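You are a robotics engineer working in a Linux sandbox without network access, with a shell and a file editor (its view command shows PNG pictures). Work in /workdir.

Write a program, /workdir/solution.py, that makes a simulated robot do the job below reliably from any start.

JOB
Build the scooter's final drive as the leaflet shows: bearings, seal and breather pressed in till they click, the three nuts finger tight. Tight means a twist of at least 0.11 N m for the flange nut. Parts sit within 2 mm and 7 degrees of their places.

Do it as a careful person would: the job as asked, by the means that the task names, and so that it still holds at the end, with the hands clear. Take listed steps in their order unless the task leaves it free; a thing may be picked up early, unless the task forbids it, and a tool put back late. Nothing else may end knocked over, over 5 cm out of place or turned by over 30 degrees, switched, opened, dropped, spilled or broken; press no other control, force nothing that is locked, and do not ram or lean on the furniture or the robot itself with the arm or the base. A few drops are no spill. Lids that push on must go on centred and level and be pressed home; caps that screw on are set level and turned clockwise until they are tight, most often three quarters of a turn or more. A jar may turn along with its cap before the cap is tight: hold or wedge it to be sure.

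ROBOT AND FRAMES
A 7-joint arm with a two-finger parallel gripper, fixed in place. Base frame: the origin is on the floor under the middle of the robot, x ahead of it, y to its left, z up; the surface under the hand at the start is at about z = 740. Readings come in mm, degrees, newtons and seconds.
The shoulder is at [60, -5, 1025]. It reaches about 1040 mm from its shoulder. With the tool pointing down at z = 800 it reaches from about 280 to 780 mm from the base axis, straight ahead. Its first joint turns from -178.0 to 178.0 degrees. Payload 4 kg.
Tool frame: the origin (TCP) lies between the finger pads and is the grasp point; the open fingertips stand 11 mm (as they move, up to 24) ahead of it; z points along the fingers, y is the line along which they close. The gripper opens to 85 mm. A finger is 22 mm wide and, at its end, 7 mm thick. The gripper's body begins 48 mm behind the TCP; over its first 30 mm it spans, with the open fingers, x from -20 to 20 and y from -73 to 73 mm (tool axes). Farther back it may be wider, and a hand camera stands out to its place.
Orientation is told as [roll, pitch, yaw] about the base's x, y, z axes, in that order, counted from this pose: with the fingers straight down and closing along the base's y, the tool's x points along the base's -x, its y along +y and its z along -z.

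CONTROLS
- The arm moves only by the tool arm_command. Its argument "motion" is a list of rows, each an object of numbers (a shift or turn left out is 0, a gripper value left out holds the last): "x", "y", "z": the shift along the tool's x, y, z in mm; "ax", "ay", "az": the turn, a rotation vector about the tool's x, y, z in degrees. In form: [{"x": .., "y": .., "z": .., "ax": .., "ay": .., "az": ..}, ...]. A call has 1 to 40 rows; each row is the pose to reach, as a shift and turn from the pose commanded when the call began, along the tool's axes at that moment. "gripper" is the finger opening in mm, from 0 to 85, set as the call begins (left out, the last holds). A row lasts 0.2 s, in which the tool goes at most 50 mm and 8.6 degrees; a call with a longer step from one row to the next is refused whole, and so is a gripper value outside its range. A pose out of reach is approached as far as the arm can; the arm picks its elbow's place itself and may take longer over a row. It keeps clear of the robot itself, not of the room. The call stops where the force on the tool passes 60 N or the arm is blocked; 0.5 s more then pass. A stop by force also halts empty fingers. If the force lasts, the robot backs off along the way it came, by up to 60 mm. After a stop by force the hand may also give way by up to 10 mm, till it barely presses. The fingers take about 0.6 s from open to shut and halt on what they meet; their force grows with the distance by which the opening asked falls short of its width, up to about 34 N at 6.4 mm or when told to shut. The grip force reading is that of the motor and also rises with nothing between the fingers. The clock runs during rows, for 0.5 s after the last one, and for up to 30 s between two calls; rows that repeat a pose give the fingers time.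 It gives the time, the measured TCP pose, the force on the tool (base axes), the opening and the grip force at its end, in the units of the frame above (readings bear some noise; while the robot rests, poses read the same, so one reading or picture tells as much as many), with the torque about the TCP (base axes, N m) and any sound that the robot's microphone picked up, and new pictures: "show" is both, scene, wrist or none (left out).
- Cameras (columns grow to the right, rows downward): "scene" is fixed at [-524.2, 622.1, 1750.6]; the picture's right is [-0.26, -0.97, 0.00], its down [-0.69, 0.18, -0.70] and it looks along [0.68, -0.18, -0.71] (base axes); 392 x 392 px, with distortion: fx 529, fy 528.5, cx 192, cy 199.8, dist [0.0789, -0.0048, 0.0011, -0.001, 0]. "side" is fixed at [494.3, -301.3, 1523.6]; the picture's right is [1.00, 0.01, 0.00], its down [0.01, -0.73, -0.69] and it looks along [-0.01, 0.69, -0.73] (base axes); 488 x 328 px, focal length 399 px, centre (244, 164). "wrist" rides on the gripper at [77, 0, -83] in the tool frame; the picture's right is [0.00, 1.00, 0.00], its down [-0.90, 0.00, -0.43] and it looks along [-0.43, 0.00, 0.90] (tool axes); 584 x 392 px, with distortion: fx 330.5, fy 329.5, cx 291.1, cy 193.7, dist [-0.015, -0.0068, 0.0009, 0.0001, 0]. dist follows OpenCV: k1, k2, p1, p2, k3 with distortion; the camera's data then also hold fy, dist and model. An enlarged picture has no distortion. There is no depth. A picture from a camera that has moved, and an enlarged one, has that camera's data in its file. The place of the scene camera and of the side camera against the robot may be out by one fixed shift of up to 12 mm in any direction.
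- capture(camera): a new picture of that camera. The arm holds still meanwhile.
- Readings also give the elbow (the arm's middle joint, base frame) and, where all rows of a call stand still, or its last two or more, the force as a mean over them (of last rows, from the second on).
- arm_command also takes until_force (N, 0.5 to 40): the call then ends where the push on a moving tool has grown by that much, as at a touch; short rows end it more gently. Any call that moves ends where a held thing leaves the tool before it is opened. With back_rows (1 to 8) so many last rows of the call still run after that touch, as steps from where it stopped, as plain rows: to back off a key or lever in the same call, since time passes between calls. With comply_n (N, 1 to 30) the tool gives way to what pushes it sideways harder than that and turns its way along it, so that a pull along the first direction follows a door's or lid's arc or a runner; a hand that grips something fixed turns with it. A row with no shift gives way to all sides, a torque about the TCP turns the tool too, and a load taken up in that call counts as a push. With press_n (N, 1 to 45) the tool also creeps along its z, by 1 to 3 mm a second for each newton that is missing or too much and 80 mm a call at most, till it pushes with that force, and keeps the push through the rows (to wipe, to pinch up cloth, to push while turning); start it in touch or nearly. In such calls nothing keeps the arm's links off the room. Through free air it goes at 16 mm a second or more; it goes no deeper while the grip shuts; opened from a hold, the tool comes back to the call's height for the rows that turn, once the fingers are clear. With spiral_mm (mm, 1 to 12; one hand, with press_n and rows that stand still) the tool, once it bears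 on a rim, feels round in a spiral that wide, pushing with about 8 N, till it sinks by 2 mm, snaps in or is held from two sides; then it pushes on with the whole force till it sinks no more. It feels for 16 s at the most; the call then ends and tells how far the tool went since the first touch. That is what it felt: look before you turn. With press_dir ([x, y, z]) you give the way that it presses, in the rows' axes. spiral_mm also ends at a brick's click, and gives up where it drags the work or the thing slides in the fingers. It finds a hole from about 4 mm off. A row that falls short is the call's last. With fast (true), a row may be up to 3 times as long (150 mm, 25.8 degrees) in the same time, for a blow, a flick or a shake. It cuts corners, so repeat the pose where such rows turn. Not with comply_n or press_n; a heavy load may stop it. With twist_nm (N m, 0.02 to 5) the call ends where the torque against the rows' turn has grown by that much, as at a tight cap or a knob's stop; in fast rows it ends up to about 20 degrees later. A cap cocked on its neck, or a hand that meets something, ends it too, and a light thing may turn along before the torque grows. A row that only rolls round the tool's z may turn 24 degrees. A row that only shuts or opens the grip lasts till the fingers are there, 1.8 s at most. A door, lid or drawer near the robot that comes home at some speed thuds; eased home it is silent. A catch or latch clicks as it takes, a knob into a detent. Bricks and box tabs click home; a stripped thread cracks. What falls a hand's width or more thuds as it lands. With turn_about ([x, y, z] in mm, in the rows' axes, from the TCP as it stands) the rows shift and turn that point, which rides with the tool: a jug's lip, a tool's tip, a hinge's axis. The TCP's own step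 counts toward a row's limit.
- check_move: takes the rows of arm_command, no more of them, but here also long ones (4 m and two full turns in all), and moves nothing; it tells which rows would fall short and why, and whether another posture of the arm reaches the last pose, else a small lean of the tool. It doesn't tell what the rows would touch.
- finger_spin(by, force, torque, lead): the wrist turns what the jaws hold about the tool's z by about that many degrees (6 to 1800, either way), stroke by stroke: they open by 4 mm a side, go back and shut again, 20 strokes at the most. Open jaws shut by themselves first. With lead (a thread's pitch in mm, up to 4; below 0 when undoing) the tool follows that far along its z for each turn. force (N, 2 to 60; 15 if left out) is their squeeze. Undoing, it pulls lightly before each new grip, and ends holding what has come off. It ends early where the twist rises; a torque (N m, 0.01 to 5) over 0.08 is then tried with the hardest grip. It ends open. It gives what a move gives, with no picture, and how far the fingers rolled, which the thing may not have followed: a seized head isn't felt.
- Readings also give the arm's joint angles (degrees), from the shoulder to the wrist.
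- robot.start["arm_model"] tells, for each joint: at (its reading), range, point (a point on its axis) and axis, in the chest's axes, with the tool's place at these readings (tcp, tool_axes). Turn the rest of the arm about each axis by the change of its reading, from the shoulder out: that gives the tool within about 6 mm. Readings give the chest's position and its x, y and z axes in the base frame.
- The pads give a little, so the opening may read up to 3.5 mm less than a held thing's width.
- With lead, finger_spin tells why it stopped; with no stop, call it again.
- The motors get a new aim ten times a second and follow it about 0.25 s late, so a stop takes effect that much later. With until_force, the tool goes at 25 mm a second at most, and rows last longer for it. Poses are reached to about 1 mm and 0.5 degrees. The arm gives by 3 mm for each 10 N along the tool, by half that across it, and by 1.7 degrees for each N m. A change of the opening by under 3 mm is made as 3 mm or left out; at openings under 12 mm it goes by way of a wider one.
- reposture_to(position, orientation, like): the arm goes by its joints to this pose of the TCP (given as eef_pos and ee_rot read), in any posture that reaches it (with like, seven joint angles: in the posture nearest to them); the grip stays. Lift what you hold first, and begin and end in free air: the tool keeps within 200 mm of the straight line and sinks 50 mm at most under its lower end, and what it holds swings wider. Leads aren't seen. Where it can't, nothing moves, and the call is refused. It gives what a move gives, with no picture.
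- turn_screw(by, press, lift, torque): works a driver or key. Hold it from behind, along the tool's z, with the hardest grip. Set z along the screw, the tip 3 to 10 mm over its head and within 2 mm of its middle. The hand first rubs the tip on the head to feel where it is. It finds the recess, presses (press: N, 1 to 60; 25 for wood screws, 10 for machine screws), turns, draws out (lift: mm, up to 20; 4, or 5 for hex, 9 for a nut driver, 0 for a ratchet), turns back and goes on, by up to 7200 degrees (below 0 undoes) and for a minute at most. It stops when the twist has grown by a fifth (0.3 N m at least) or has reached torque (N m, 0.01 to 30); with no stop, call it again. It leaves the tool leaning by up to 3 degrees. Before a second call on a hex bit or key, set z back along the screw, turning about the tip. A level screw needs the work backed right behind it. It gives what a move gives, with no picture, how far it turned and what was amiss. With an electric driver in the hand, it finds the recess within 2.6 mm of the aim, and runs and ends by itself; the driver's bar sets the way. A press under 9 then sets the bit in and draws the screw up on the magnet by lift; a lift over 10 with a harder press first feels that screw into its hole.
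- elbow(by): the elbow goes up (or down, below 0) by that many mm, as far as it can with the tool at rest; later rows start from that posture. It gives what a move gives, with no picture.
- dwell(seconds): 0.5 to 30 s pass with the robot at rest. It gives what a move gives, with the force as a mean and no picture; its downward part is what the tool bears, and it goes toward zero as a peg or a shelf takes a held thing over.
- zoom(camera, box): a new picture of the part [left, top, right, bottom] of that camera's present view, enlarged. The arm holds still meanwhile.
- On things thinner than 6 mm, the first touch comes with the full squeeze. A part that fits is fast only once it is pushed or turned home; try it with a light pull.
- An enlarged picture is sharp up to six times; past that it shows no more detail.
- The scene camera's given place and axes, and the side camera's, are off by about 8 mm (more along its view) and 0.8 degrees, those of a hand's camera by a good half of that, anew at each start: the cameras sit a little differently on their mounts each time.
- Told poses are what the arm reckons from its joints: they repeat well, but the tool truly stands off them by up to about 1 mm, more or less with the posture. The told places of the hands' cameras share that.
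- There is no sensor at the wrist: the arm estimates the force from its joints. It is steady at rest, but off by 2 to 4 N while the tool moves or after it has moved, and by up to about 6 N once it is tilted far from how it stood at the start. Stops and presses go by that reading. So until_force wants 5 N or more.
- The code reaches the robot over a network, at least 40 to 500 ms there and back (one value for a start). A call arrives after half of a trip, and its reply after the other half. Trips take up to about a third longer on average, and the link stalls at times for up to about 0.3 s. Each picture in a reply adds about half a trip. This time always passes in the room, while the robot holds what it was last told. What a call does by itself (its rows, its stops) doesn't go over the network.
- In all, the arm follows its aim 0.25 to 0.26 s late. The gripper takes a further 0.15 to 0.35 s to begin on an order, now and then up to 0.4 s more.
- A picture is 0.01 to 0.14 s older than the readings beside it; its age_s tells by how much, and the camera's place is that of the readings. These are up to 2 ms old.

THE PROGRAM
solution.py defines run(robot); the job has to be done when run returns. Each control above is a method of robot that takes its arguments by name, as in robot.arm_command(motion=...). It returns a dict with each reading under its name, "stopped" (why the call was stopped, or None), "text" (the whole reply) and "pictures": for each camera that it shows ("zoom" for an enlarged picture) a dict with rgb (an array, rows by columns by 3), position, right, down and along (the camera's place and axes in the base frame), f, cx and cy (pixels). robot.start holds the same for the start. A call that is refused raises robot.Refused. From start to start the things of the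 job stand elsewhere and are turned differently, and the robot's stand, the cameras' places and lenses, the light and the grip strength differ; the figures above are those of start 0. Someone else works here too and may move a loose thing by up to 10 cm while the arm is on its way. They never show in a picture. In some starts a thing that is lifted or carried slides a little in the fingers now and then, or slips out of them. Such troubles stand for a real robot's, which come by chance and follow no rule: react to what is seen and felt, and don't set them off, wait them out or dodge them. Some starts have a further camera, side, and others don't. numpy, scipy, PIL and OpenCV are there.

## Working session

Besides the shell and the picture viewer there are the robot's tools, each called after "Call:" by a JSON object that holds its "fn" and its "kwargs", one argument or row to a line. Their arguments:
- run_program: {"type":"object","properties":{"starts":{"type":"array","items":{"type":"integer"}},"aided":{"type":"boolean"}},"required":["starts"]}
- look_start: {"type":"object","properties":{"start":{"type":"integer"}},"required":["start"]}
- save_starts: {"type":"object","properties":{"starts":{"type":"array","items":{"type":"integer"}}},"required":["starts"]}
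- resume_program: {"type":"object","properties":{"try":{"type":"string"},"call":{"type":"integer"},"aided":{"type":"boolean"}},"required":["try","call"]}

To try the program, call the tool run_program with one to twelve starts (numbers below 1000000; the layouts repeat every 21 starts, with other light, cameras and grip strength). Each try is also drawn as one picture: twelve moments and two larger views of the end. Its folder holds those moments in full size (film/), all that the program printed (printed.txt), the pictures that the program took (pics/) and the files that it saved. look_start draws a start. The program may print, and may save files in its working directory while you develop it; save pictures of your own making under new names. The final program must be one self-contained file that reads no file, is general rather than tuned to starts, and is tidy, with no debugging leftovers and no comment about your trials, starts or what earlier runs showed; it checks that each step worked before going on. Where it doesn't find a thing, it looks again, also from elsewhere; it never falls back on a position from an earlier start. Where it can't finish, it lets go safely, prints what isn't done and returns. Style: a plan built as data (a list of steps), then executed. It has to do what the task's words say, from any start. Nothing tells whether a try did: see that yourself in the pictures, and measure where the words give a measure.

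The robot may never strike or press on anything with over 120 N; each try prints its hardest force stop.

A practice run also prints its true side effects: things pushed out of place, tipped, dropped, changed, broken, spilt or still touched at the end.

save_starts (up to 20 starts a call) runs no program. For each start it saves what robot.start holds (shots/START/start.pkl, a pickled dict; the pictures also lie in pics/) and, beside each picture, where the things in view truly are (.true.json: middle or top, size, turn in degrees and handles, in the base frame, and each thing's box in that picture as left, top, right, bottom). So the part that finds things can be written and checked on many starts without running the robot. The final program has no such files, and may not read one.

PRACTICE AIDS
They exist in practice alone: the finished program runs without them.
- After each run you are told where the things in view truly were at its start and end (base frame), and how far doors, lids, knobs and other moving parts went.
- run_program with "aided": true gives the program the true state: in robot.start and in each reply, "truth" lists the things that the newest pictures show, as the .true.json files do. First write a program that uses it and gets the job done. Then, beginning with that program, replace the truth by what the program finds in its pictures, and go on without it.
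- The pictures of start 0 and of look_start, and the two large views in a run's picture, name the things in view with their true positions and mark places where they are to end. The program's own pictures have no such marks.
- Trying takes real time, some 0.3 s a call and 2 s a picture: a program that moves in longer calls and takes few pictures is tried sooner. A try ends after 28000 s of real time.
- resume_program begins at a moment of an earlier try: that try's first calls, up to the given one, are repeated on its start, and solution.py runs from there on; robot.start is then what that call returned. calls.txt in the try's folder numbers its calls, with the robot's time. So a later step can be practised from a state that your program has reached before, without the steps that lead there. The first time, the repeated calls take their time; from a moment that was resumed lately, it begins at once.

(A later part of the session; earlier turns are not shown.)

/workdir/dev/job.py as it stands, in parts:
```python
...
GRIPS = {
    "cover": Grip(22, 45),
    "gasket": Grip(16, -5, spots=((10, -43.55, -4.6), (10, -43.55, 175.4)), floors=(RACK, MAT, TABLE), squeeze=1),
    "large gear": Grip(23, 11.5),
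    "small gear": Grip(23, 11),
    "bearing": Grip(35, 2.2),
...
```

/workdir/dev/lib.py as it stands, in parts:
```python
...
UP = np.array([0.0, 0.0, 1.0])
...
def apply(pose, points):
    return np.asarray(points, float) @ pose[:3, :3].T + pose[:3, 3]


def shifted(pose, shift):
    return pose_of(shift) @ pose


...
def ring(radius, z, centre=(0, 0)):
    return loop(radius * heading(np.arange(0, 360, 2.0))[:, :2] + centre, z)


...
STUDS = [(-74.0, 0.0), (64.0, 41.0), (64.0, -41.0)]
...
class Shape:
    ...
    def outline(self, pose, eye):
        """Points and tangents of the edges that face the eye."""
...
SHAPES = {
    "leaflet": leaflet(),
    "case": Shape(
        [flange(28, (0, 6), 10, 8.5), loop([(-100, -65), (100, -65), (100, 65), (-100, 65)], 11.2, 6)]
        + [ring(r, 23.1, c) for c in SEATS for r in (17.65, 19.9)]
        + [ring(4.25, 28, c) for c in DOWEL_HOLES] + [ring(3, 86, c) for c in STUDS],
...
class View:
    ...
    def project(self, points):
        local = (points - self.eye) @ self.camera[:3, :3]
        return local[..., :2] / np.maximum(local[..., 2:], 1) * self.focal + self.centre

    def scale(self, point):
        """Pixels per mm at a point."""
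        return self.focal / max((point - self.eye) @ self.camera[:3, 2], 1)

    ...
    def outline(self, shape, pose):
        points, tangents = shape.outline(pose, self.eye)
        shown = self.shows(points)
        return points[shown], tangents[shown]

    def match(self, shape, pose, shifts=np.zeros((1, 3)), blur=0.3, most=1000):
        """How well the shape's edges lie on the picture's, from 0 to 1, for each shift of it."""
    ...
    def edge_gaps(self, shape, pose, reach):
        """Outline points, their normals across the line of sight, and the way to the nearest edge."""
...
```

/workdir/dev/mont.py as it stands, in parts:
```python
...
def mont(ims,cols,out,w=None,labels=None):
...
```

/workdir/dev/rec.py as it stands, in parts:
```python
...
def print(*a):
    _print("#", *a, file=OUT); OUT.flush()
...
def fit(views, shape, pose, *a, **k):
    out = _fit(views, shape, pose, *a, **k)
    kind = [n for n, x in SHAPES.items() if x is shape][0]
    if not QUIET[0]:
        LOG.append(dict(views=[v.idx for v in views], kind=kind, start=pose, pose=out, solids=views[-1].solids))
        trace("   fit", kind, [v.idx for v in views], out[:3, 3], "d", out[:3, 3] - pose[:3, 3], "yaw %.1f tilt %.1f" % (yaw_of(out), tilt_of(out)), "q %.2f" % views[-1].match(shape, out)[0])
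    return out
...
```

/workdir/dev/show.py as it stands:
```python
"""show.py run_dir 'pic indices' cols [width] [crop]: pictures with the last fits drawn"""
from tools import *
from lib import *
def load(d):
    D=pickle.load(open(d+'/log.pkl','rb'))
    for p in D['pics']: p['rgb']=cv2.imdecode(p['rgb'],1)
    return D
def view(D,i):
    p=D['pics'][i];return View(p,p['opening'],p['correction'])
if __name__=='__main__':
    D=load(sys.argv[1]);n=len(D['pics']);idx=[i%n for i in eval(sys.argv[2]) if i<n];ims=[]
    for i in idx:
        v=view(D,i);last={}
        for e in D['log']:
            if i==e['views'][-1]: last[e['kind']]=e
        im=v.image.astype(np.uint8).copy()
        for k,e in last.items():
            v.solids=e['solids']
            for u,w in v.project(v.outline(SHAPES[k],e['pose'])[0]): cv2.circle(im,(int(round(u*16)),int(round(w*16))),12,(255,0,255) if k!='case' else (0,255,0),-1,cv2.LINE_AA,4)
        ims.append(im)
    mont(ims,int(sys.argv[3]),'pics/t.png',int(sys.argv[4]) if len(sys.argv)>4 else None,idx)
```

View /workdir/pics/t.png

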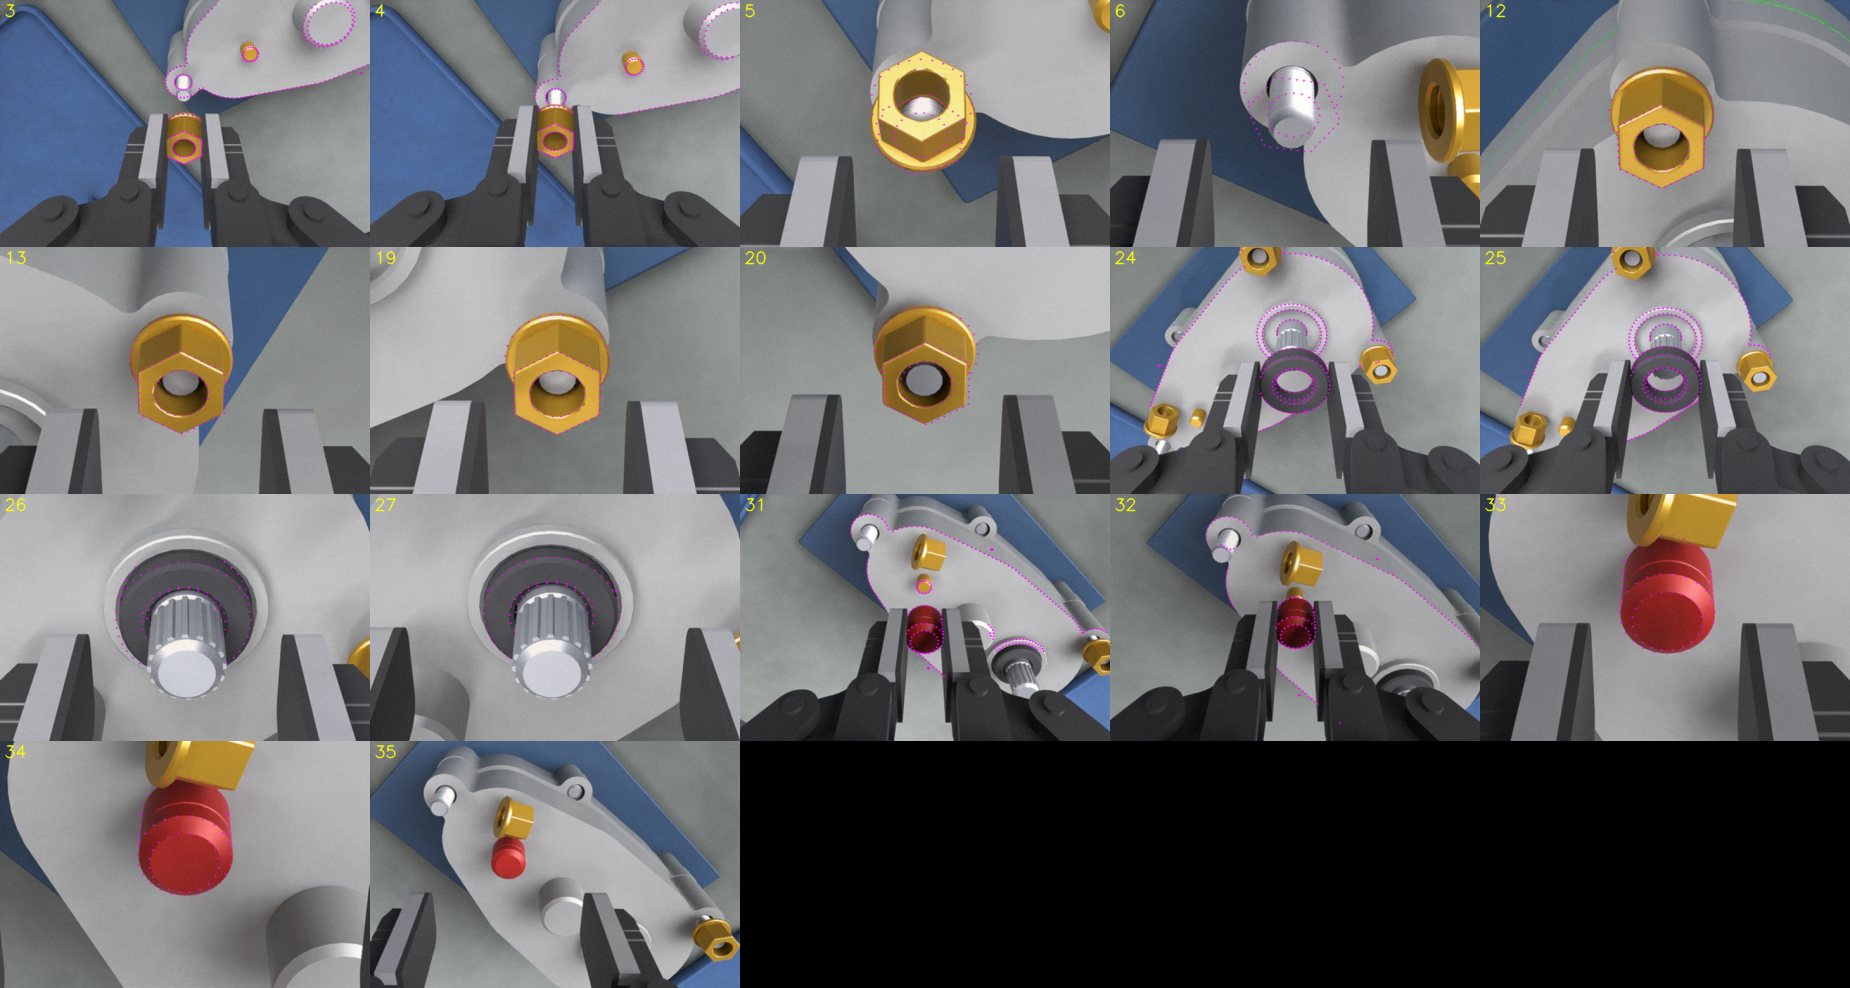

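```bash
cd /workdir && cut -c1-200 runs/015_start1/trace.txt | sed -n '1,19p'; cat > dev/z1.py <<'E'
from show import *
def crop(d,i,pt,half,size=600,items=None):
    D=d if isinstance(d,dict) else load(d);v=view(D,i);last={}
    for e in D['log']:
        if i==e['views'][-1]: last[e['kind']]=e
    c=v.project(np.array(pt,float));h=half*v.scale(np.array(pt,float));k=size/2/h
    M=np.array([[k,0,size/2-c[0]*k],[0,k,size/2-c[1]*k]]);im=cv2.warpAffine(v.image.astype(np.uint8),M,(size,size),flags=cv2.INTER_CUBIC)
    for kind,e in last.items():
        v.solids=e['solids']
        for u,w in v.project(v.outline(SHAPES[kind],e['pose'])[0])@M[:,:2].T+M[:,2]: cv2.circle(im,(int(u*16),int(w*16)),22,(255,0,255),-1,cv2.LINE_AA,4)
    for P in items or []:
        for u,w in v.project(P)@M[:,:2].T+M[:,2]: cv2.circle(im,(int(u*16),int(w*16)),22,(0,255,0),-1,cv2.LINE_AA,4)
    return im
if __name__=='__main__':
    ims=[]
    for r,i,st in (('015',3,0),('015',4,0),('013',19,0),('015',10,1),('015',11,1),('015',18,2)):
        D=load(f'runs/{r}_start1');P=[e for e in D['log'] if e['views']==[i] and e['kind']=='cover'][-1]['pose']
        ims.append(crop(D,i,apply(P,(*STUDS[st],56)),28,items=[apply(P,ring(3,56.5,STUDS[st])[:,:3])]))
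    mont(ims,3,'pics/t.png')
E
python3 dev/z1.py
```

```text
=== step 14 first nut from call 294
295 147s arm 17 {'gripper': 70.0} t 486.3 [648.8, -172.9, 874.3] [0.0, -0.3, 163.6] F [-0.2, -2.0, 0.9] w 70.7 0.0 
296 zoom pic 0
   fit nut [0] [ 702.42 -141.99  745.04] d [ 0.23 -0.08 -0.  ] yaw 18.7 tilt 0.0 q 0.97
297 152s arm 7 {'gripper': 23.0} t 489.1 [702.8, -142.4, 795.0] [-0.1, 0.1, 138.8] F [-0.9, -1.5, 0.8] w 23.5 0.0 
298 zoom pic 1
   fit nut [1] [ 702.7  -141.72  745.04] d [-0.22  0.27 -0.  ] yaw 18.7 tilt 0.0 q 0.96
   fit nut [0, 1] [ 702.58 -141.85  745.04] d [-0.12 -0.14 -0.  ] yaw 18.2 tilt 0.0 q 0.95
   fit nut [0, 1] [ 700.68 -139.75  740.84] d [0.01 0.13 0.  ] yaw 18.7 tilt 0.0 q 0.94
   fit nut [1] [ 702.7  -141.71  745.04] d [ 0.12  0.14 -0.  ] yaw 18.3 tilt 0.0 q 0.96
299 157s arm 3 {'until_force': 7} t 491.5 [703.1, -141.6, 772.2] [-0.1, 0.1, 138.3] F [0.0, -0.9, 0.9] w 23.5 0.0 
300 zoom pic 2
   fit nut [2] [ 702.5  -141.56  745.04] d [-0.2   0.15 -0.  ] yaw 18.6 tilt 0.0 q 0.96
301 162s arm 3 {'gripper': 0.0} t 494.1 [703.2, -141.7, 772.6] [-0.2, 0.1, 138.3] F [0.1, -1.0, 0.7] w 13.9 37.2 
302 165s arm 4 {} t 495.6 [703.1, -141.5, 787.1] [-0.2, 0.2, 138.3] F [-1.2, -1.7, -0.4] w 13.9 37.2 
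303 173s arm 16 {} t 499.6 [445.9, -361.9, 879.2] [0.0, 0.1, 103.7] F [0.0, -1.2, 1.0] w 13.9 37.1 
304 zoom pic 3
   fit nut [3] [ 446.12 -359.94  851.8 ] d [0.21 0.15 0.01] yaw -15.9 tilt 0.1 q 0.88
   fit cover [3] [ 394.05 -413.91  770.34] d [-0.05  0.41 -0.  ] yaw -136.0 tilt 0.0 q 0.70
```

View /workdir/pics/t.png

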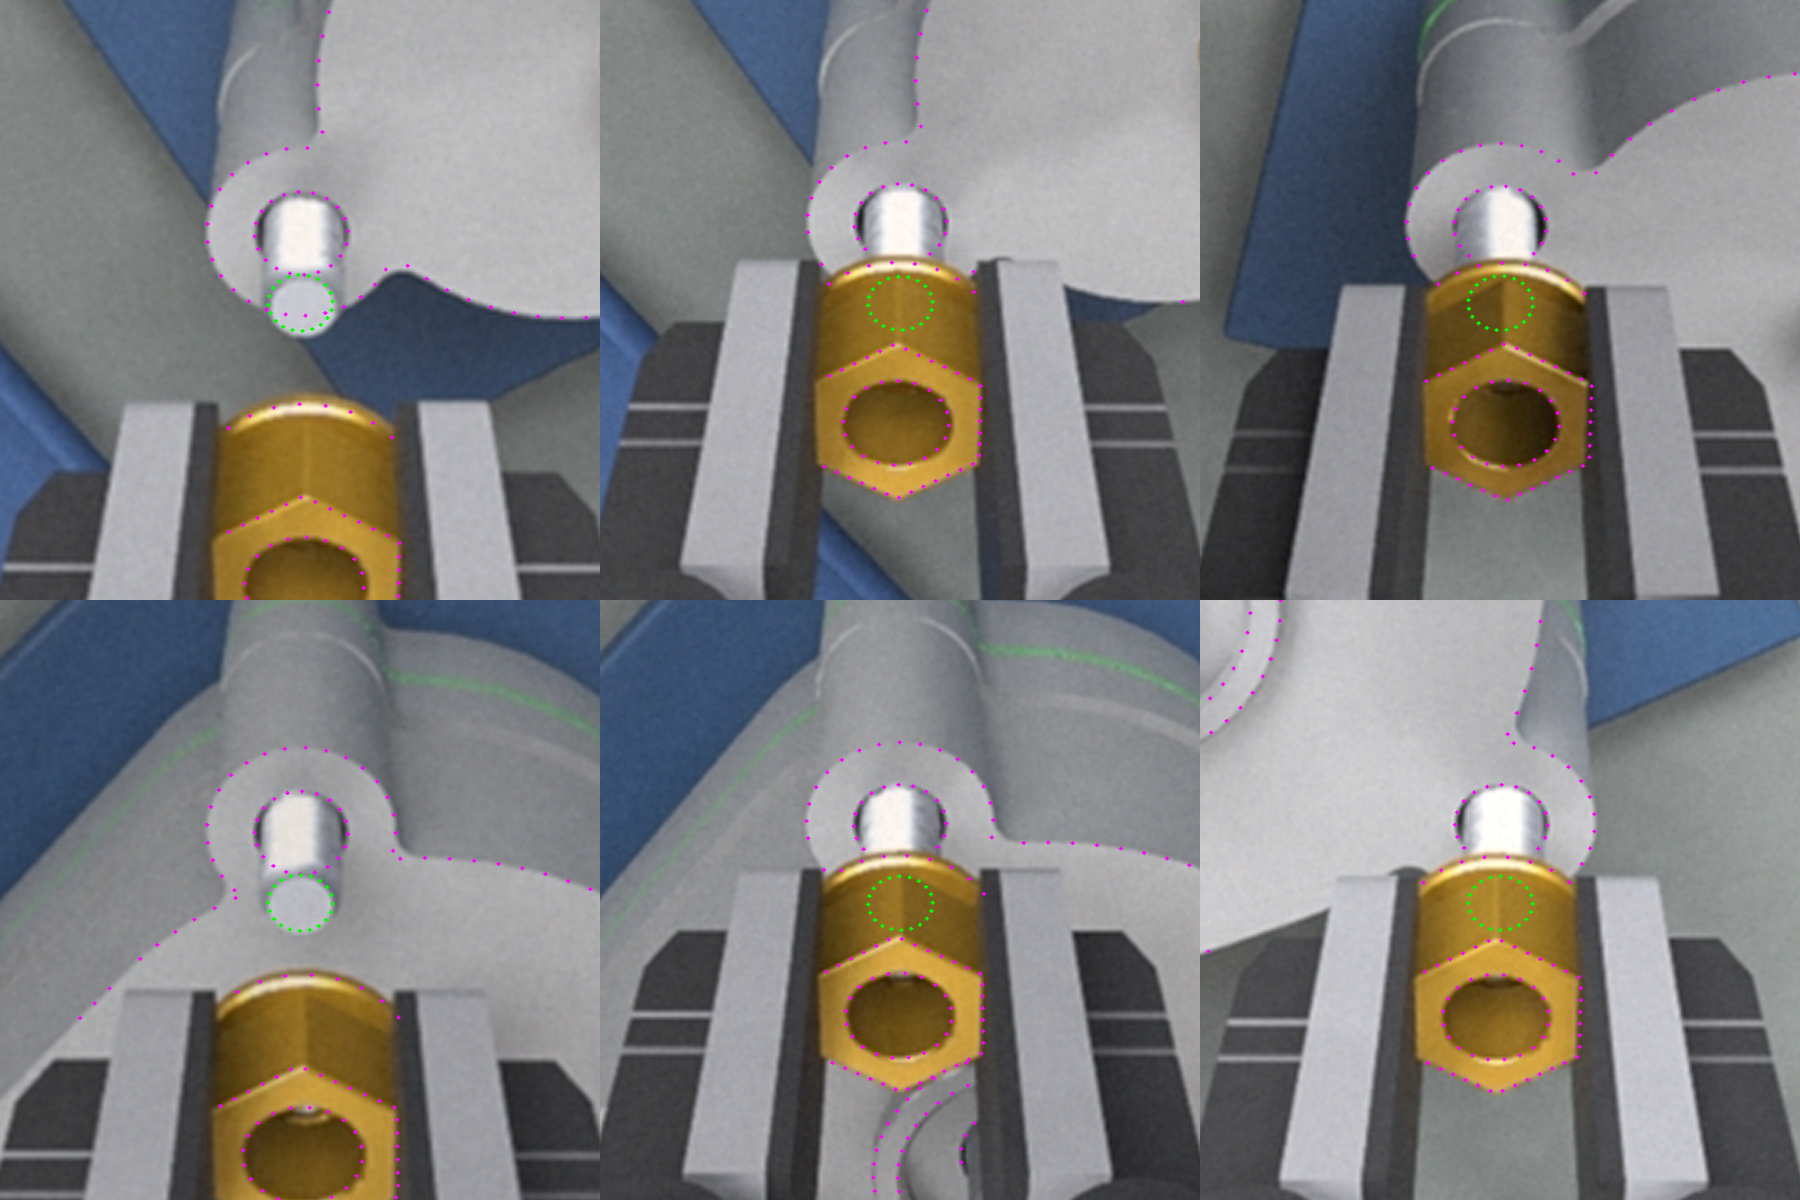

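```bash
cd /workdir && cat > dev/t11.py <<'E'
from show import *
import re
def picks(d):
    """(kind, pregrasp entry, in-hand entries)"""
    D=load(d);L=[e for e in D['log'] if e['kind'] not in('case','leaflet')];out=[]
    for e in L:
        i=e['views'][-1];v=D['pics'][i];e['w']=v['opening']
    for k,e in enumerate(L):
        g=GRIPS[e['kind']];held=lambda q:q['kind']==e['kind'] and abs(q['w']-g.width)<2 and len(q['views'])==1 and q['pose'][2,3]>760
        if held(e) and not held(L[k-1]) and L[k-1]['kind']==e['kind']:
            out.append((e['kind'],L[k-1],[q for q in L[k:k+3] if held(q)]))
    return D,out
if __name__=='__main__':
  for d in sys.argv[1:]:
    D,P=picks(d);print(d)
    for kind,pre,ins in P:
        sh=SHAPES[kind];v=view(D,pre['views'][-1]);h0=inv(v.hand)@pre['pose'];v.solids=pre['solids']
        fr=lambda v,p:inv(v.hand)@fit([v],sh,p,(5,5,5,.1,.1,3))
        s='%-13s pre %s free %s |'%(kind,h0[:3,3].round(1),(fr(v,pre['pose'])-h0)[:3,3].round(1))
        for q in ins[:2]:
            v=view(D,q['views'][-1]);h=inv(v.hand)@q['pose']
            s+=' d %s y %.1f free %s q%.2f'%((h-h0)[[0,2],3].round(1),h[1,3],(fr(v,q['pose'])-h0)[[0,2],3].round(1),v.match(sh,q['pose'])[0])
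        print(s)
E
export OMP_NUM_THREADS=1; python3 dev/t11.py runs/011_start{1,3} runs/012_start1 runs/013_start1 runs/015_start1 > /tmp/a.txt & python3 dev/t11.py runs/011_start{7,9} runs/010_start{1,9} > /tmp/b.txt; wait; cat /tmp/a.txt /tmp/b.txt | sed 's/  */ /g'
```

```text
runs/011_start1
bearing pre [-7.4 -0.1 27.2] free [-0. 0. 0.] | d [0.1 0. ] y -0.3 free [-0.1 0.2] q0.84 d [0.2 0.1] y -0.3 free [-0. 0.3] q0.91
bearing pre [ 0.3 -0.1 25.3] free [-0.2 0. 0.4] | d [0.1 0. ] y -0.5 free [-0.1 0.4] q0.89 d [0.2 0. ] y -0.5 free [-0.1 0.4] q0.91
bearing pre [-0.6 -0.1 25.6] free [ 0.1 -0. -0.1] | d [0.1 0. ] y -0.4 free [-0.3 0.7] q0.77 d [0.2 0. ] y -0.3 free [-0.4 0.8] q0.78
countershaft pre [ 0.2 0.1 52.4] free [ 0.4 0. -0.5] | d [ 0.3 -0. ] y -0.3 free [ 0.5 -0.3] q0.57 d [ 0.3 -0. ] y -0.3 free [ 1. -0.8] q0.57
output shaft pre [-0.1 -0.7 72.1] free [ 0.3 0. -0.6] | d [ 0.1 -0. ] y -0.4 free [0.1 0.1] q0.55 d [0.1 0. ] y -0.4 free [-0.2 0.5] q0.57
large gear pre [-0.1 0.2 36. ] free [-0.4 0. 0.5] | d [0.2 0.1] y -0.4 free [-0.3 0.7] q0.67 d [0.2 0.1] y -0.4 free [-0.2 0.7] q0.69
collar pre [ 0.2 -0. 25.3] free [-0.9 0. 1.2] | d [0.3 0. ] y -0.6 free [-1.6 2.3] q0.82 d [0.2 0. ] y -0.2 free [-1.7 2.5] q0.80
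input shaft pre [-0.1 -0.2 61. ] free [ 0.8 0. -1.1] | d [0.2 0. ] y -0.3 free [ 0.4 -0.3] q0.65 d [ 0.1 -0. ] y -0.3 free [ 0.4 -0.3] q0.67
small gear pre [ 0.3 0.1 35.2] free [-0.2 -0. 0.3] | d [0.1 0. ] y -0.4 free [-0.3 0.6] q0.82 d [0.1 0.1] y -0.4 free [-0.2 0.4] q0.83
runs/011_start3
bearing pre [ 0.6 0.2 25.1] free [-0. 0. 0.] | d [0.2 0. ] y -0.0 free [-0.1 0.5] q0.93 d [0.2 0. ] y -0.0 free [-0. 0.3] q0.95
bearing pre [-0.3 -0.3 25.9] free [-0. 0. 0.] | d [0.2 0. ] y 0.0 free [-0.4 1. ] q0.82 d [0.1 0. ] y -0.1 free [-0.4 0.8] q0.86
bearing pre [-0.8 0. 26.5] free [-0.1 -0. 0.2] | d [0.4 0. ] y -0.0 free [-0.4 1.2] q0.83 d [0.4 0. ] y -0.1 free [-0.5 1.4] q0.84
countershaft pre [ 0.6 0.1 52.9] free [ 0.3 0. -0.4] | d [ 0.2 -0. ] y -0.0 free [ 0.3 -0.2] q0.61 d [ 0.2 -0. ] y -0.1 free [ 0.3 -0.1] q0.57
output shaft pre [ 0.3 0.1 72. ] free [ 0.1 -0. -0.2] | d [0.1 0. ] y 0.0 free [-0.1 0.4] q0.61 d [0. 0.] y 0.0 free [-0.2 0.5] q0.68
large gear pre [ 0.1 -0.5 35.5] free [-0.1 -0. 0.1] | d [-0. 0.1] y -0.1 free [-0.4 0.7] q0.73 d [-0. 0.1] y -0.1 free [-0.3 0.5] q0.74
collar pre [-0.1 -0.4 26.2] free [-1. -0. 1.5] | d [0.4 0. ] y 0.2 free [-1.7 2.7] q0.86 d [0.4 0. ] y 0.1 free [-1.6 2.6] q0.83
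input shaft pre [ 0.5 0.2 60.5] free [ 0.3 0. -0.4] | d [ 0.2 -0. ] y 0.1 free [ 0.4 -0.2] q0.80 d [ 0.2 -0. ] y 0.1 free [ 0.3 -0.2] q0.79
small gear pre [ 0.2 -0.2 35.3] free [ 0. 0. -0.1] | d [0.1 0. ] y -0.1 free [0. 0.2] q0.77 d [0.1 0. ] y -0.1 free [0. 0.1] q0.83
runs/012_start1
washer pre [-0.3 0.2 18.6] free [-0.9 0. 0.9] | d [-0.8 0. ] y -0.9 free [-1. 0.3] q0.84 d [-0.8 0. ] y -0.9 free [-0.7 -0.2] q0.78
dowel pre [ 3.3 -0.3 36.1] free [ 0.5 0. -0.7] | d [ 0.2 -0. ] y -0.4 free [0.1 0.1] q0.34 d [ 0.2 -0. ] y -0.4 free [0.1 0.1] q0.42
dowel pre [ 3.1 -0.4 36.8] free [ 0.4 0. -0.5] | d [-0.6 0. ] y -0.2 free [-0.3 -0.4] q0.36 d [-0.6 -0. ] y -0.5 free [-0.5 -0.1] q0.47
runs/013_start1
cover pre [-0.6 0. 69.3] free [-0. 0. 0.] | d [0.2 0.1] y -0.4 free [0.1 0.3] q0.73 d [0.2 0.2] y -0.3 free [0.1 0.3] q0.74
nut pre [ 0. -0.5 28.2] free [-0.7 0. 0.9] | d [0.1 0. ] y -0.3 free [-0.2 0.4] q0.87 d [0.1 0. ] y -0.4 free [-0.5 0.8] q0.84
runs/015_start1
nut pre [-0.2 -0.1 27.2] free [-0.7 0. 1. ] | d [-1.6 -0. ] y -0.6 free [-0.7 -1.1] q0.88 d [-1.6 -0. ] y -0.6 free [-1. -0.7] q0.86
nut pre [-0.4 0.3 27.2] free [-0.3 -0. 0.3] | d [0.3 0. ] y -0.5 free [-0.5 1. ] q0.90 d [0.2 0. ] y -0.6 free [-0.5 1. ] q0.90
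nut pre [ 0.2 -0.1 27.2] free [-0.4 -0. 0.6] | d [0.2 0. ] y -0.4 free [-0.2 0.6] q0.89 d [0.2 0. ] y -0.4 free [-0.4 0.8] q0.89
seal pre [-0.2 -0.2 25.2] free [ 0.7 0.1 -1. ] | d [ 0.2 -0. ] y -0.4 free [ 0.5 -0.5] q0.71 d [ 0.2 -0. ] y -0.4 free [ 0.5 -0.4] q0.72
breather pre [ 0.4 -0.1 28. ] free [ 0.1 -0. -0.1] | d [-0.3 0. ] y -0.4 free [-0.7 0.7] q0.74 d [-0.3 0. ] y -0.4 free [-0.6 0.5] q0.76
runs/011_start7
bearing pre [-4.7 0.1 26.2] free [-0.3 -0. 0.4] | d [0.1 0. ] y 0.2 free [-0.3 0.6] q0.87 d [0.1 0.1] y 0.3 free [-0.3 0.6] q0.91
bearing pre [-0.8 -0. 26.1] free [-0.1 0. 0.2] | d [0.1 0. ] y 0.2 free [-0.2 0.5] q0.91 d [0. 0.] y 0.2 free [-0.3 0.6] q0.89
bearing pre [ 0.3 -0.1 25.7] free [-0.1 0. 0.2] | d [-0.2 0. ] y 0.2 free [-0.3 0.2] q0.92 d [-0.3 0. ] y 0.2 free [-0.4 0.1] q0.91
countershaft pre [-0.1 0.3 52.9] free [ 0.4 -0. -0.5] | d [ 0.1 -0. ] y 0.2 free [ 0.6 -0.6] q0.64 d [ 0.2 -0. ] y 0.2 free [ 0.8 -0.8] q0.53
output shaft pre [ 0.7 -0.7 72.3] free [ 0.1 0. -0.2] | d [-0.1 0. ] y -0.0 free [-0.2 0.2] q0.62 d [-0.2 0. ] y -0.0 free [-0.5 0.8] q0.58
large gear pre [ 0.7 0.5 35.1] free [-0.3 0. 0.4] | d [0.1 0.1] y 0.3 free [-0.4 0.7] q0.73 d [0.1 0.1] y 0.3 free [-0.3 0.6] q0.74
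collar pre [-1.1 0.4 26.1] free [-1.1 0. 1.7] | d [0.4 0. ] y 0.5 free [-1.7 2.7] q0.81 d [0.4 0. ] y 0.5 free [-1.7 2.6] q0.81
input shaft pre [-0. 0.8 60.8] free [ 0.8 -0. -1.1] | d [ 0.3 -0. ] y 0.2 free [ 0.9 -0.8] q0.62 d [ 0.3 -0. ] y 0.2 free [ 0.8 -0.7] q0.75
small gear pre [ 0.6 -0.1 35.3] free [-0.1 0. 0.1] | d [0.2 0. ] y 0.3 free [-0.2 0.6] q0.81 d [0.1 0.1] y 0.3 free [-0.2 0.6] q0.86
runs/011_start9
bearing pre [-5.3 -0. 27.2] free [-0.2 0. 0.3] | d [0.2 0.1] y -0.1 free [-0.3 0.7] q0.81 d [0.1 0.1] y -0.0 free [-0.2 0.6] q0.89
bearing pre [-2. -0.4 26.7] free [-0. -0. 0.] | d [0.2 0. ] y -0.1 free [-0.1 0.6] q0.86 d [0.2 0.1] y -0.1 free [-0.1 0.5] q0.94
bearing pre [ 1. -0.1 26.6] free [-0.2 0. 0.4] | d [0.7 0. ] y -0.3 free [-0.4 2.1] q0.83 d [0.7 0. ] y -0.1 free [-0.6 2.3] q0.82
countershaft pre [ 0.2 -0.2 52.8] free [ 0.4 -0. -0.7] | d [ 0.1 -0. ] y 0.0 free [ 0.3 -0.4] q0.57 d [ 0. -0.] y 0.1 free [ 0.3 -0.3] q0.54
output shaft pre [-0.7 0.2 72.2] free [ 0.2 -0. -0.4] | d [-0. 0.] y 0.3 free [0.1 0.1] q0.49 d [0. 0.] y 0.2 free [-0.6 0.7] q0.39
large gear pre [ 0.1 -0.1 34.5] free [-0.2 0. 0.3] | d [0.1 0. ] y -0.1 free [-0.2 0.5] q0.61 d [0.1 0.1] y -0.1 free [-0.2 0.5] q0.64
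collar pre [-8.5 -0.4 28.4] free [-0.3 0. 0.4] | d [0.2 0.1] y -0.1 free [-0.3 0.8] q0.87 d [0.2 0.2] y -0.0 free [-0.2 0.7] q0.86
input shaft pre [-0.4 -0.1 61.6] free [ 0.5 -0. -0.7] | d [ 0.2 -0. ] y -0.1 free [ 0.3 -0.2] q0.67 d [ 0.2 -0. ] y -0.2 free [ 0.3 -0.1] q0.72
small gear pre [ 0.2 -0.5 34.8] free [-0.2 0. 0.2] | d [0.1 0. ] y -0.1 free [-0. 0.2] q0.72 d [0.1 0. ] y -0.1 free [-0. 0.2] q0.77
runs/010_start1
bearing pre [-8.5 0.1 30. ] free [-0.2 0. 0.2] | d [0.2 0.1] y -0.3 free [-0.2 0.5] q0.83 d [0.2 0.1] y -0.3 free [-0.1 0.5] q0.91
bearing pre [-0. 0.1 28.5] free [-0.2 0. 0.2] | d [0.2 0. ] y -0.5 free [-0.3 0.8] q0.89 d [0.2 0. ] y -0.4 free [-0.2 0.6] q0.90
bearing pre [-0.5 -0.7 28.7] free [ 0.1 0. -0.1] | d [0.2 0. ] y -0.4 free [-0. 0.3] q0.80 d [0.2 0. ] y -0.4 free [-0.4 0.8] q0.79
runs/010_start9
bearing pre [-7.5 0.2 29.9] free [-0.2 0. 0.2] | d [0.2 0.1] y 0.0 free [-0.3 0.8] q0.79 d [0.2 0.1] y 0.1 free [-0.3 0.8] q0.87
bearing pre [-2.6 -0.4 28.9] free [-0.1 0. 0.1] | d [0.2 0. ] y -0.1 free [-0.1 0.6] q0.83 d [0.2 0. ] y -0.1 free [-0.1 0.5] q0.90
```

```bash
cd /workdir && grep -c "no longer" runs/01[01]*/trace.txt; grep -h -B12 "bearing is no longer" runs/011*/trace.txt | cut -c1-150 | head -30; cat > dev/t12.py <<'E'
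"""per-edge residuals of the models"""
from show import *
import glob
def gaps_with_index(v,sh,pose,reach):
    P,N,G=v.edge_gaps(sh,pose,reach);L=apply(inv(pose),P);return L,N@pose[:3,:3],G
data={}
for d in sorted(glob.glob('runs/011_start*')+['runs/012_start1','runs/013_start1','runs/015_start1']):
    D=load(d);last={}
    for e in D['log']:
        if len(e['views'])==1 and e['kind'] not in('case','leaflet','cover','gasket'): last[(e['views'][0],e['kind'])]=e
    for (i,k),e in last.items():
        v=view(D,i);v.solids=e['solids'];sh=SHAPES[k];p=e['pose']
        if norm(v.eye-p[:3,3])>185 or v.match(sh,p)[0]<0.5*sh.usual: continue
        held=abs(D['pics'][i]['opening']-GRIPS[k].width)<2
        if not held and p[2,3]>754: continue
        data.setdefault(k,[]).append((v,shifted(p,-0.3*UP*held),held))
for k,items in data.items():
    if len(sys.argv)>1 and k not in sys.argv[1:]: continue
    sh=SHAPES[k];rows=[];keys={}
    for n,(v,p,held) in enumerate(items):
        p=fit([v],sh,p,(2,2,0,0,0,3));L,N,G=gaps_with_index(v,sh,p,0.5);r=norm(L[:,:2],axis=1)
        E=sh.edges;rz=np.round(np.c_[norm(E[:,:2],axis=1),E[:,2]],1);u,c=np.unique(rz,axis=0,return_counts=True);rings=u[c>=20]
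        for l,nn,g,rr in zip(L,N,G,r):
            m=np.where((abs(rings[:,0]-rr)<.07)&(abs(rings[:,1]-l[2])<.07))[0]
            key=tuple(rings[m[0]]) if len(m) else ('barrel' if abs(E[:,2]-l[2]).min()>.05 else 'top',)
            keys.setdefault(key,len(keys));rad=np.array([l[0],l[1],0])/rr
            h=nn*(1,1,0);out=(rad@nn) if len(key)==2 else np.sign(rad@nn)*norm(h)
            rows.append((n,keys[key],nn[0],nn[1],out,nn[2],g))
    R=np.array(rows);K=len(keys);A=np.zeros((len(R),2*K+2*len(items)));ix=np.arange(len(R));n=R[:,0].astype(int);q=R[:,1].astype(int)
    A[ix,2*q]=R[:,4];A[ix,2*q+1]=R[:,5];A[ix,2*K+2*n]=R[:,2];A[ix,2*K+2*n+1]=R[:,3];g=R[:,6];x=np.zeros(A.shape[1])
    hold=np.r_[np.tile([.1,8],K),np.full(2*len(items),.1)]
    for _ in range(10):
        w=1/(1+((g-A@x)/.1)**2);x=np.linalg.solve(A.T@(A*w[:,None])+np.diag(hold),A.T@(w*g))
    print(k,len(items))
    for key,j in keys.items(): print('   ',tuple(map(str,key)),'n',(q==j).sum(),'dr %.2f dz %.2f'%(x[2*j],x[2*j+1]),'mad %.2f'%np.median(abs(g-A@x)[q==j]))
E
python3 dev/t12.py
```

```text
runs/010_start1/trace.txt:0
runs/010_start3/trace.txt:0
runs/010_start7/trace.txt:1
runs/010_start9/trace.txt:1
runs/011_start1/trace.txt:5
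runs/011_start3/trace.txt:5
runs/011_start7/trace.txt:5
runs/011_start9/trace.txt:2
bearing 48
    ('17.4', '9.8') n 2268 dr -0.06 dz 0.32 mad 0.06
    ('17.4', '1.2') n 1112 dr 0.01 dz -0.12 mad 0.04
    ('14.6', '10.8') n 2158 dr -0.06 dz -0.07 mad 0.04
    ('10.3', '10.8') n 1536 dr 0.07 dz -0.07 mad 0.05
    ('7.7', '10.4') n 1146 dr -0.08 dz -0.06 mad 0.07
countershaft 14
    ('top',) n 687 dr -0.01 dz -0.01 mad 0.07
    ('5.3', '50.5') n 277 dr 0.03 dz 0.08 mad 0.04
    ('7.3', '48.5') n 291 dr 0.04 dz 0.00 mad 0.03
    ('barrel',) n 194 dr 0.05 dz 0.00 mad 0.04
output shaft 12
    ('9.5', '13.0') n 236 dr 0.09 dz -0.06 mad 0.09
    ('5.6', '80.5') n 237 dr -0.22 dz 0.05 mad 0.08
    ('7.3', '78.5') n 191 dr 0.05 dz -0.04 mad 0.12
    ('7.3', '13.0') n 140 dr -0.04 dz 0.06 mad 0.04
    ('barrel',) n 599 dr 0.02 dz -0.00 mad 0.09
large gear 16
    ('top',) n 2497 dr -0.08 dz 0.07 mad 0.05
    ('29.5', '10.0') n 547 dr 0.08 dz 0.09 mad 0.04
    ('34.0', '10.0') n 289 dr -0.00 dz 0.04 mad 0.06
    ('26.0', '10.0') n 863 dr -0.15 dz 0.08 mad 0.04
    ('11.4', '19.7') n 550 dr 0.05 dz -0.17 mad 0.09
    ('8.6', '20.0') n 421 dr -0.02 dz 0.10 mad 0.03
    ('7.6', '19.0') n 383 dr -0.02 dz -0.01 mad 0.03
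collar 16
    ('11.0', '8.8') n 507 dr -0.05 dz -0.27 mad 0.04
    ('11.0', '0.2') n 185 dr -0.24 dz 0.10 mad 0.08
    ('8.5', '9.0') n 391 dr -0.18 dz 0.02 mad 0.02
    ('7.7', '8.2') n 353 dr 0.06 dz 0.02 mad 0.05
    ('7.7', '0.8') n 211 dr 0.08 dz 0.10 mad 0.04
input shaft 12
    ('top',) n 521 dr 0.01 dz -0.03 mad 0.08
    ('5.3', '50.0') n 237 dr 0.06 dz 0.13 mad 0.04
    ('7.3', '48.0') n 253 dr 0.02 dz -0.05 mad 0.04
    ('barrel',) n 74 dr 0.03 dz 0.00 mad 0.05
small gear 16
    ('top',) n 2120 dr -0.04 dz 0.07 mad 0.05
    ('25.5', '10.0') n 452 dr 0.13 dz 0.11 mad 0.04
    ('30.0', '10.0') n 240 dr 0.07 dz 0.05 mad 0.04
    ('22.0', '10.0') n 744 dr -0.12 dz 0.04 mad 0.04
    ('11.4', '15.7') n 548 dr 0.09 dz -0.14 mad 0.09
    ('8.6', '16.0') n 426 dr -0.02 dz 0.10 mad 0.03
    ('7.6', '15.0') n 379 dr -0.01 dz -0.04 mad 0.04
washer 16
    ('14.0', '2.0') n 616 dr -0.12 dz 0.02 mad 0.07
    ('7.7', '2.0') n 360 dr 0.01 dz -0.02 mad 0.04
dowel 6
    ('2.7', '22.0') n 119 dr 0.11 dz -0.00 mad 0.01
    ('4.0', '20.7') n 112 dr 0.01 dz 0.00 mad 0.02
    ('barrel',) n 100 dr 0.01 dz -0.00 mad 0.05
nut 16
    ('top',) n 578 dr -0.04 dz -0.10 mad 0.05
    ('4.4', '12.0') n 320 dr 0.03 dz 0.01 mad 0.06
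    ('9.0', '1.5') n 216 dr -0.02 dz 0.08 mad 0.04
seal 4
    ('14.0', '6.5') n 164 dr 0.12 dz -0.12 mad 0.03
    ('14.0', '0.5') n 78 dr 0.22 dz -0.05 mad 0.05
    ('8.7', '7.0') n 92 dr 0.10 dz 0.09 mad 0.09
    ('7.6', '5.9') n 89 dr 0.13 dz 0.13 mad 0.11
    ('7.6', '1.0') n 44 dr -0.28 dz -0.04 mad 0.10
breather 4
    ('5.5', '15.0') n 80 dr 0.03 dz 0.03 mad 0.03
    ('7.5', '13.0') n 87 dr 0.00 dz -0.04 mad 0.02
    ('7.5', '0.3') n 46 dr -0.02 dz 0.01 mad 0.03
    ('barrel',) n 36 dr 0.02 dz 0.00 mad 0.04
```

```bash
cd /workdir && python3 - <<'E'
import json,glob
seen={}
for f in glob.glob('shots/*/pics/*.true.json'):
    d=json.load(open(f));d=d if isinstance(d,list) else d['things']
    for e in d: seen.setdefault(e['name'],set()).add((tuple(e['size']),e.get('tilt')))
for k,v in seen.items(): print(k,sorted(v)[:3])
E
grep -h -A9 "^[0-9]* arm.*held thing\|thud" runs/010_start9/trace.txt | cut -c1-220 | head -30; grep -B14 -A3 "no longer" runs/010_start7/trace.txt | cut -c1-150
```

```text
gear case on its stand [((200.0, 130.0, 86.0), 0)]
dark countershaft [((28.0, 28.0, 50.0), 0)]
long output shaft [((19.0, 19.0, 80.0), 0)]
golden input shaft [((28.0, 28.0, 50.0), 0), ((28.0, 28.0, 50.0), 2)]
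large final gear [((68.0, 68.0, 20.0), 0)]
smaller counter gear [((60.0, 60.0, 16.0), 0)]
bronze collar [((22.0, 22.0, 9.0), 0)]
countershaft washer [((28.0, 28.0, 2.0), 0)]
green case gasket [((170.0, 102.0, 2.0), 0)]
gear case cover [((170.0, 102.0, 60.0), 0)]
ball bearing [((35.0, 35.0, 11.0), 0)]
flange nut [((18.0, 18.0, 12.0), 0)]
case dowel [((8.0, 8.0, 22.0), 0)]
95 arm 20 {} t 203.1 [421.1, 384.7, 879.5] [-0.1, -0.1, -136.8] F [1.1, -1.7, 0.2] w 0.0 31.2 heard: thud|stopped in row 13: the held thing left the tool; the commanded pose is now the measured one
# Traceback (most recent call last):
  File "solution.py", line 1212, in run
    job.arm.lift(0.01) if CFG.get('mark') else None; S[k] = state(job); trace("=== step", k, PLAN[k].name, "from call", NCALL[0]); job.do(PLAN[k])
                                                                                                                                   ~~~~~~^^^^^^^^^
  File "solution.py", line 1145, in do
    part, short = self.place(step)
                  ~~~~~~~~~~^^^^^^
  File "solution.py", line 1085, in place
    self.travel(self.aloft(goal, self.under), self.under)
   fit bearing [18] [ 724.05 -367.91  741.28] d [-0.02  0.04 -0.  ] yaw 3.1 tilt 0.0 q 0.95
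35 arm 3 {'until_force': 7} t 93.6 [722.8, -368.1, 772.1] [0.0, 14.9, 153.3] F [-1.4, -1.1, 1.4] w 43.9 0.0 
36 zoom pic 19
   fit bearing [19] [ 724.2  -367.7   741.28] d [ 0.15 -0.29 -0.  ] yaw 4.2 tilt 0.0 q 0.94
37 arm 3 {'gripper': 0.0} t 96.0 [722.3, -368.1, 771.6] [-0.3, 14.9, 153.3] F [-1.5, -1.6, -2.1] w 0.0 31.8 
# the fingers missed the bearing
38 arm 6 {'gripper': 70.0} t 97.9 [658.5, -380.0, 875.9] [0.1, 5.2, 148.0] F [-0.3, -0.5, -0.7] w 70.3 0.1 
39 zoom pic 20
   fit bearing [20] [ 735.95 -355.51  741.28] d [-0.25  0.19  0.  ] yaw 4.3 tilt 0.0 q 0.26
40 arm 4 {'gripper': 85.0} t 100.3 [609.4, -330.1, 971.5] [-0.3, 25.3, 148.9] F [-1.9, -0.7, -0.2] w 85.2 0.0 
41 zoom pic 21
42 arm 3 {'gripper': 85.0} t 102.7 [641.3, -266.7, 971.6] [0.4, 25.4, 155.7] F [-2.5, -1.8, -0.3] w 85.2 0.0 
43 zoom pic 22
   found [('bearing', [737.0, -349.0, 741.0])]
# the bearing is no longer where it was
44 arm 7 {'gripper': 70.0} t 105.7 [672.3, -363.4, 874.8] [-0.4, 4.8, 149.5] F [-1.5, -0.2, -0.3] w 70.3 0.1 
45 zoom pic 23
   fit bearing [23] [ 737.74 -348.88  741.28] d [-0.13 -0.08  0.  ] yaw 1.4 tilt 0.0 q 0.93
```

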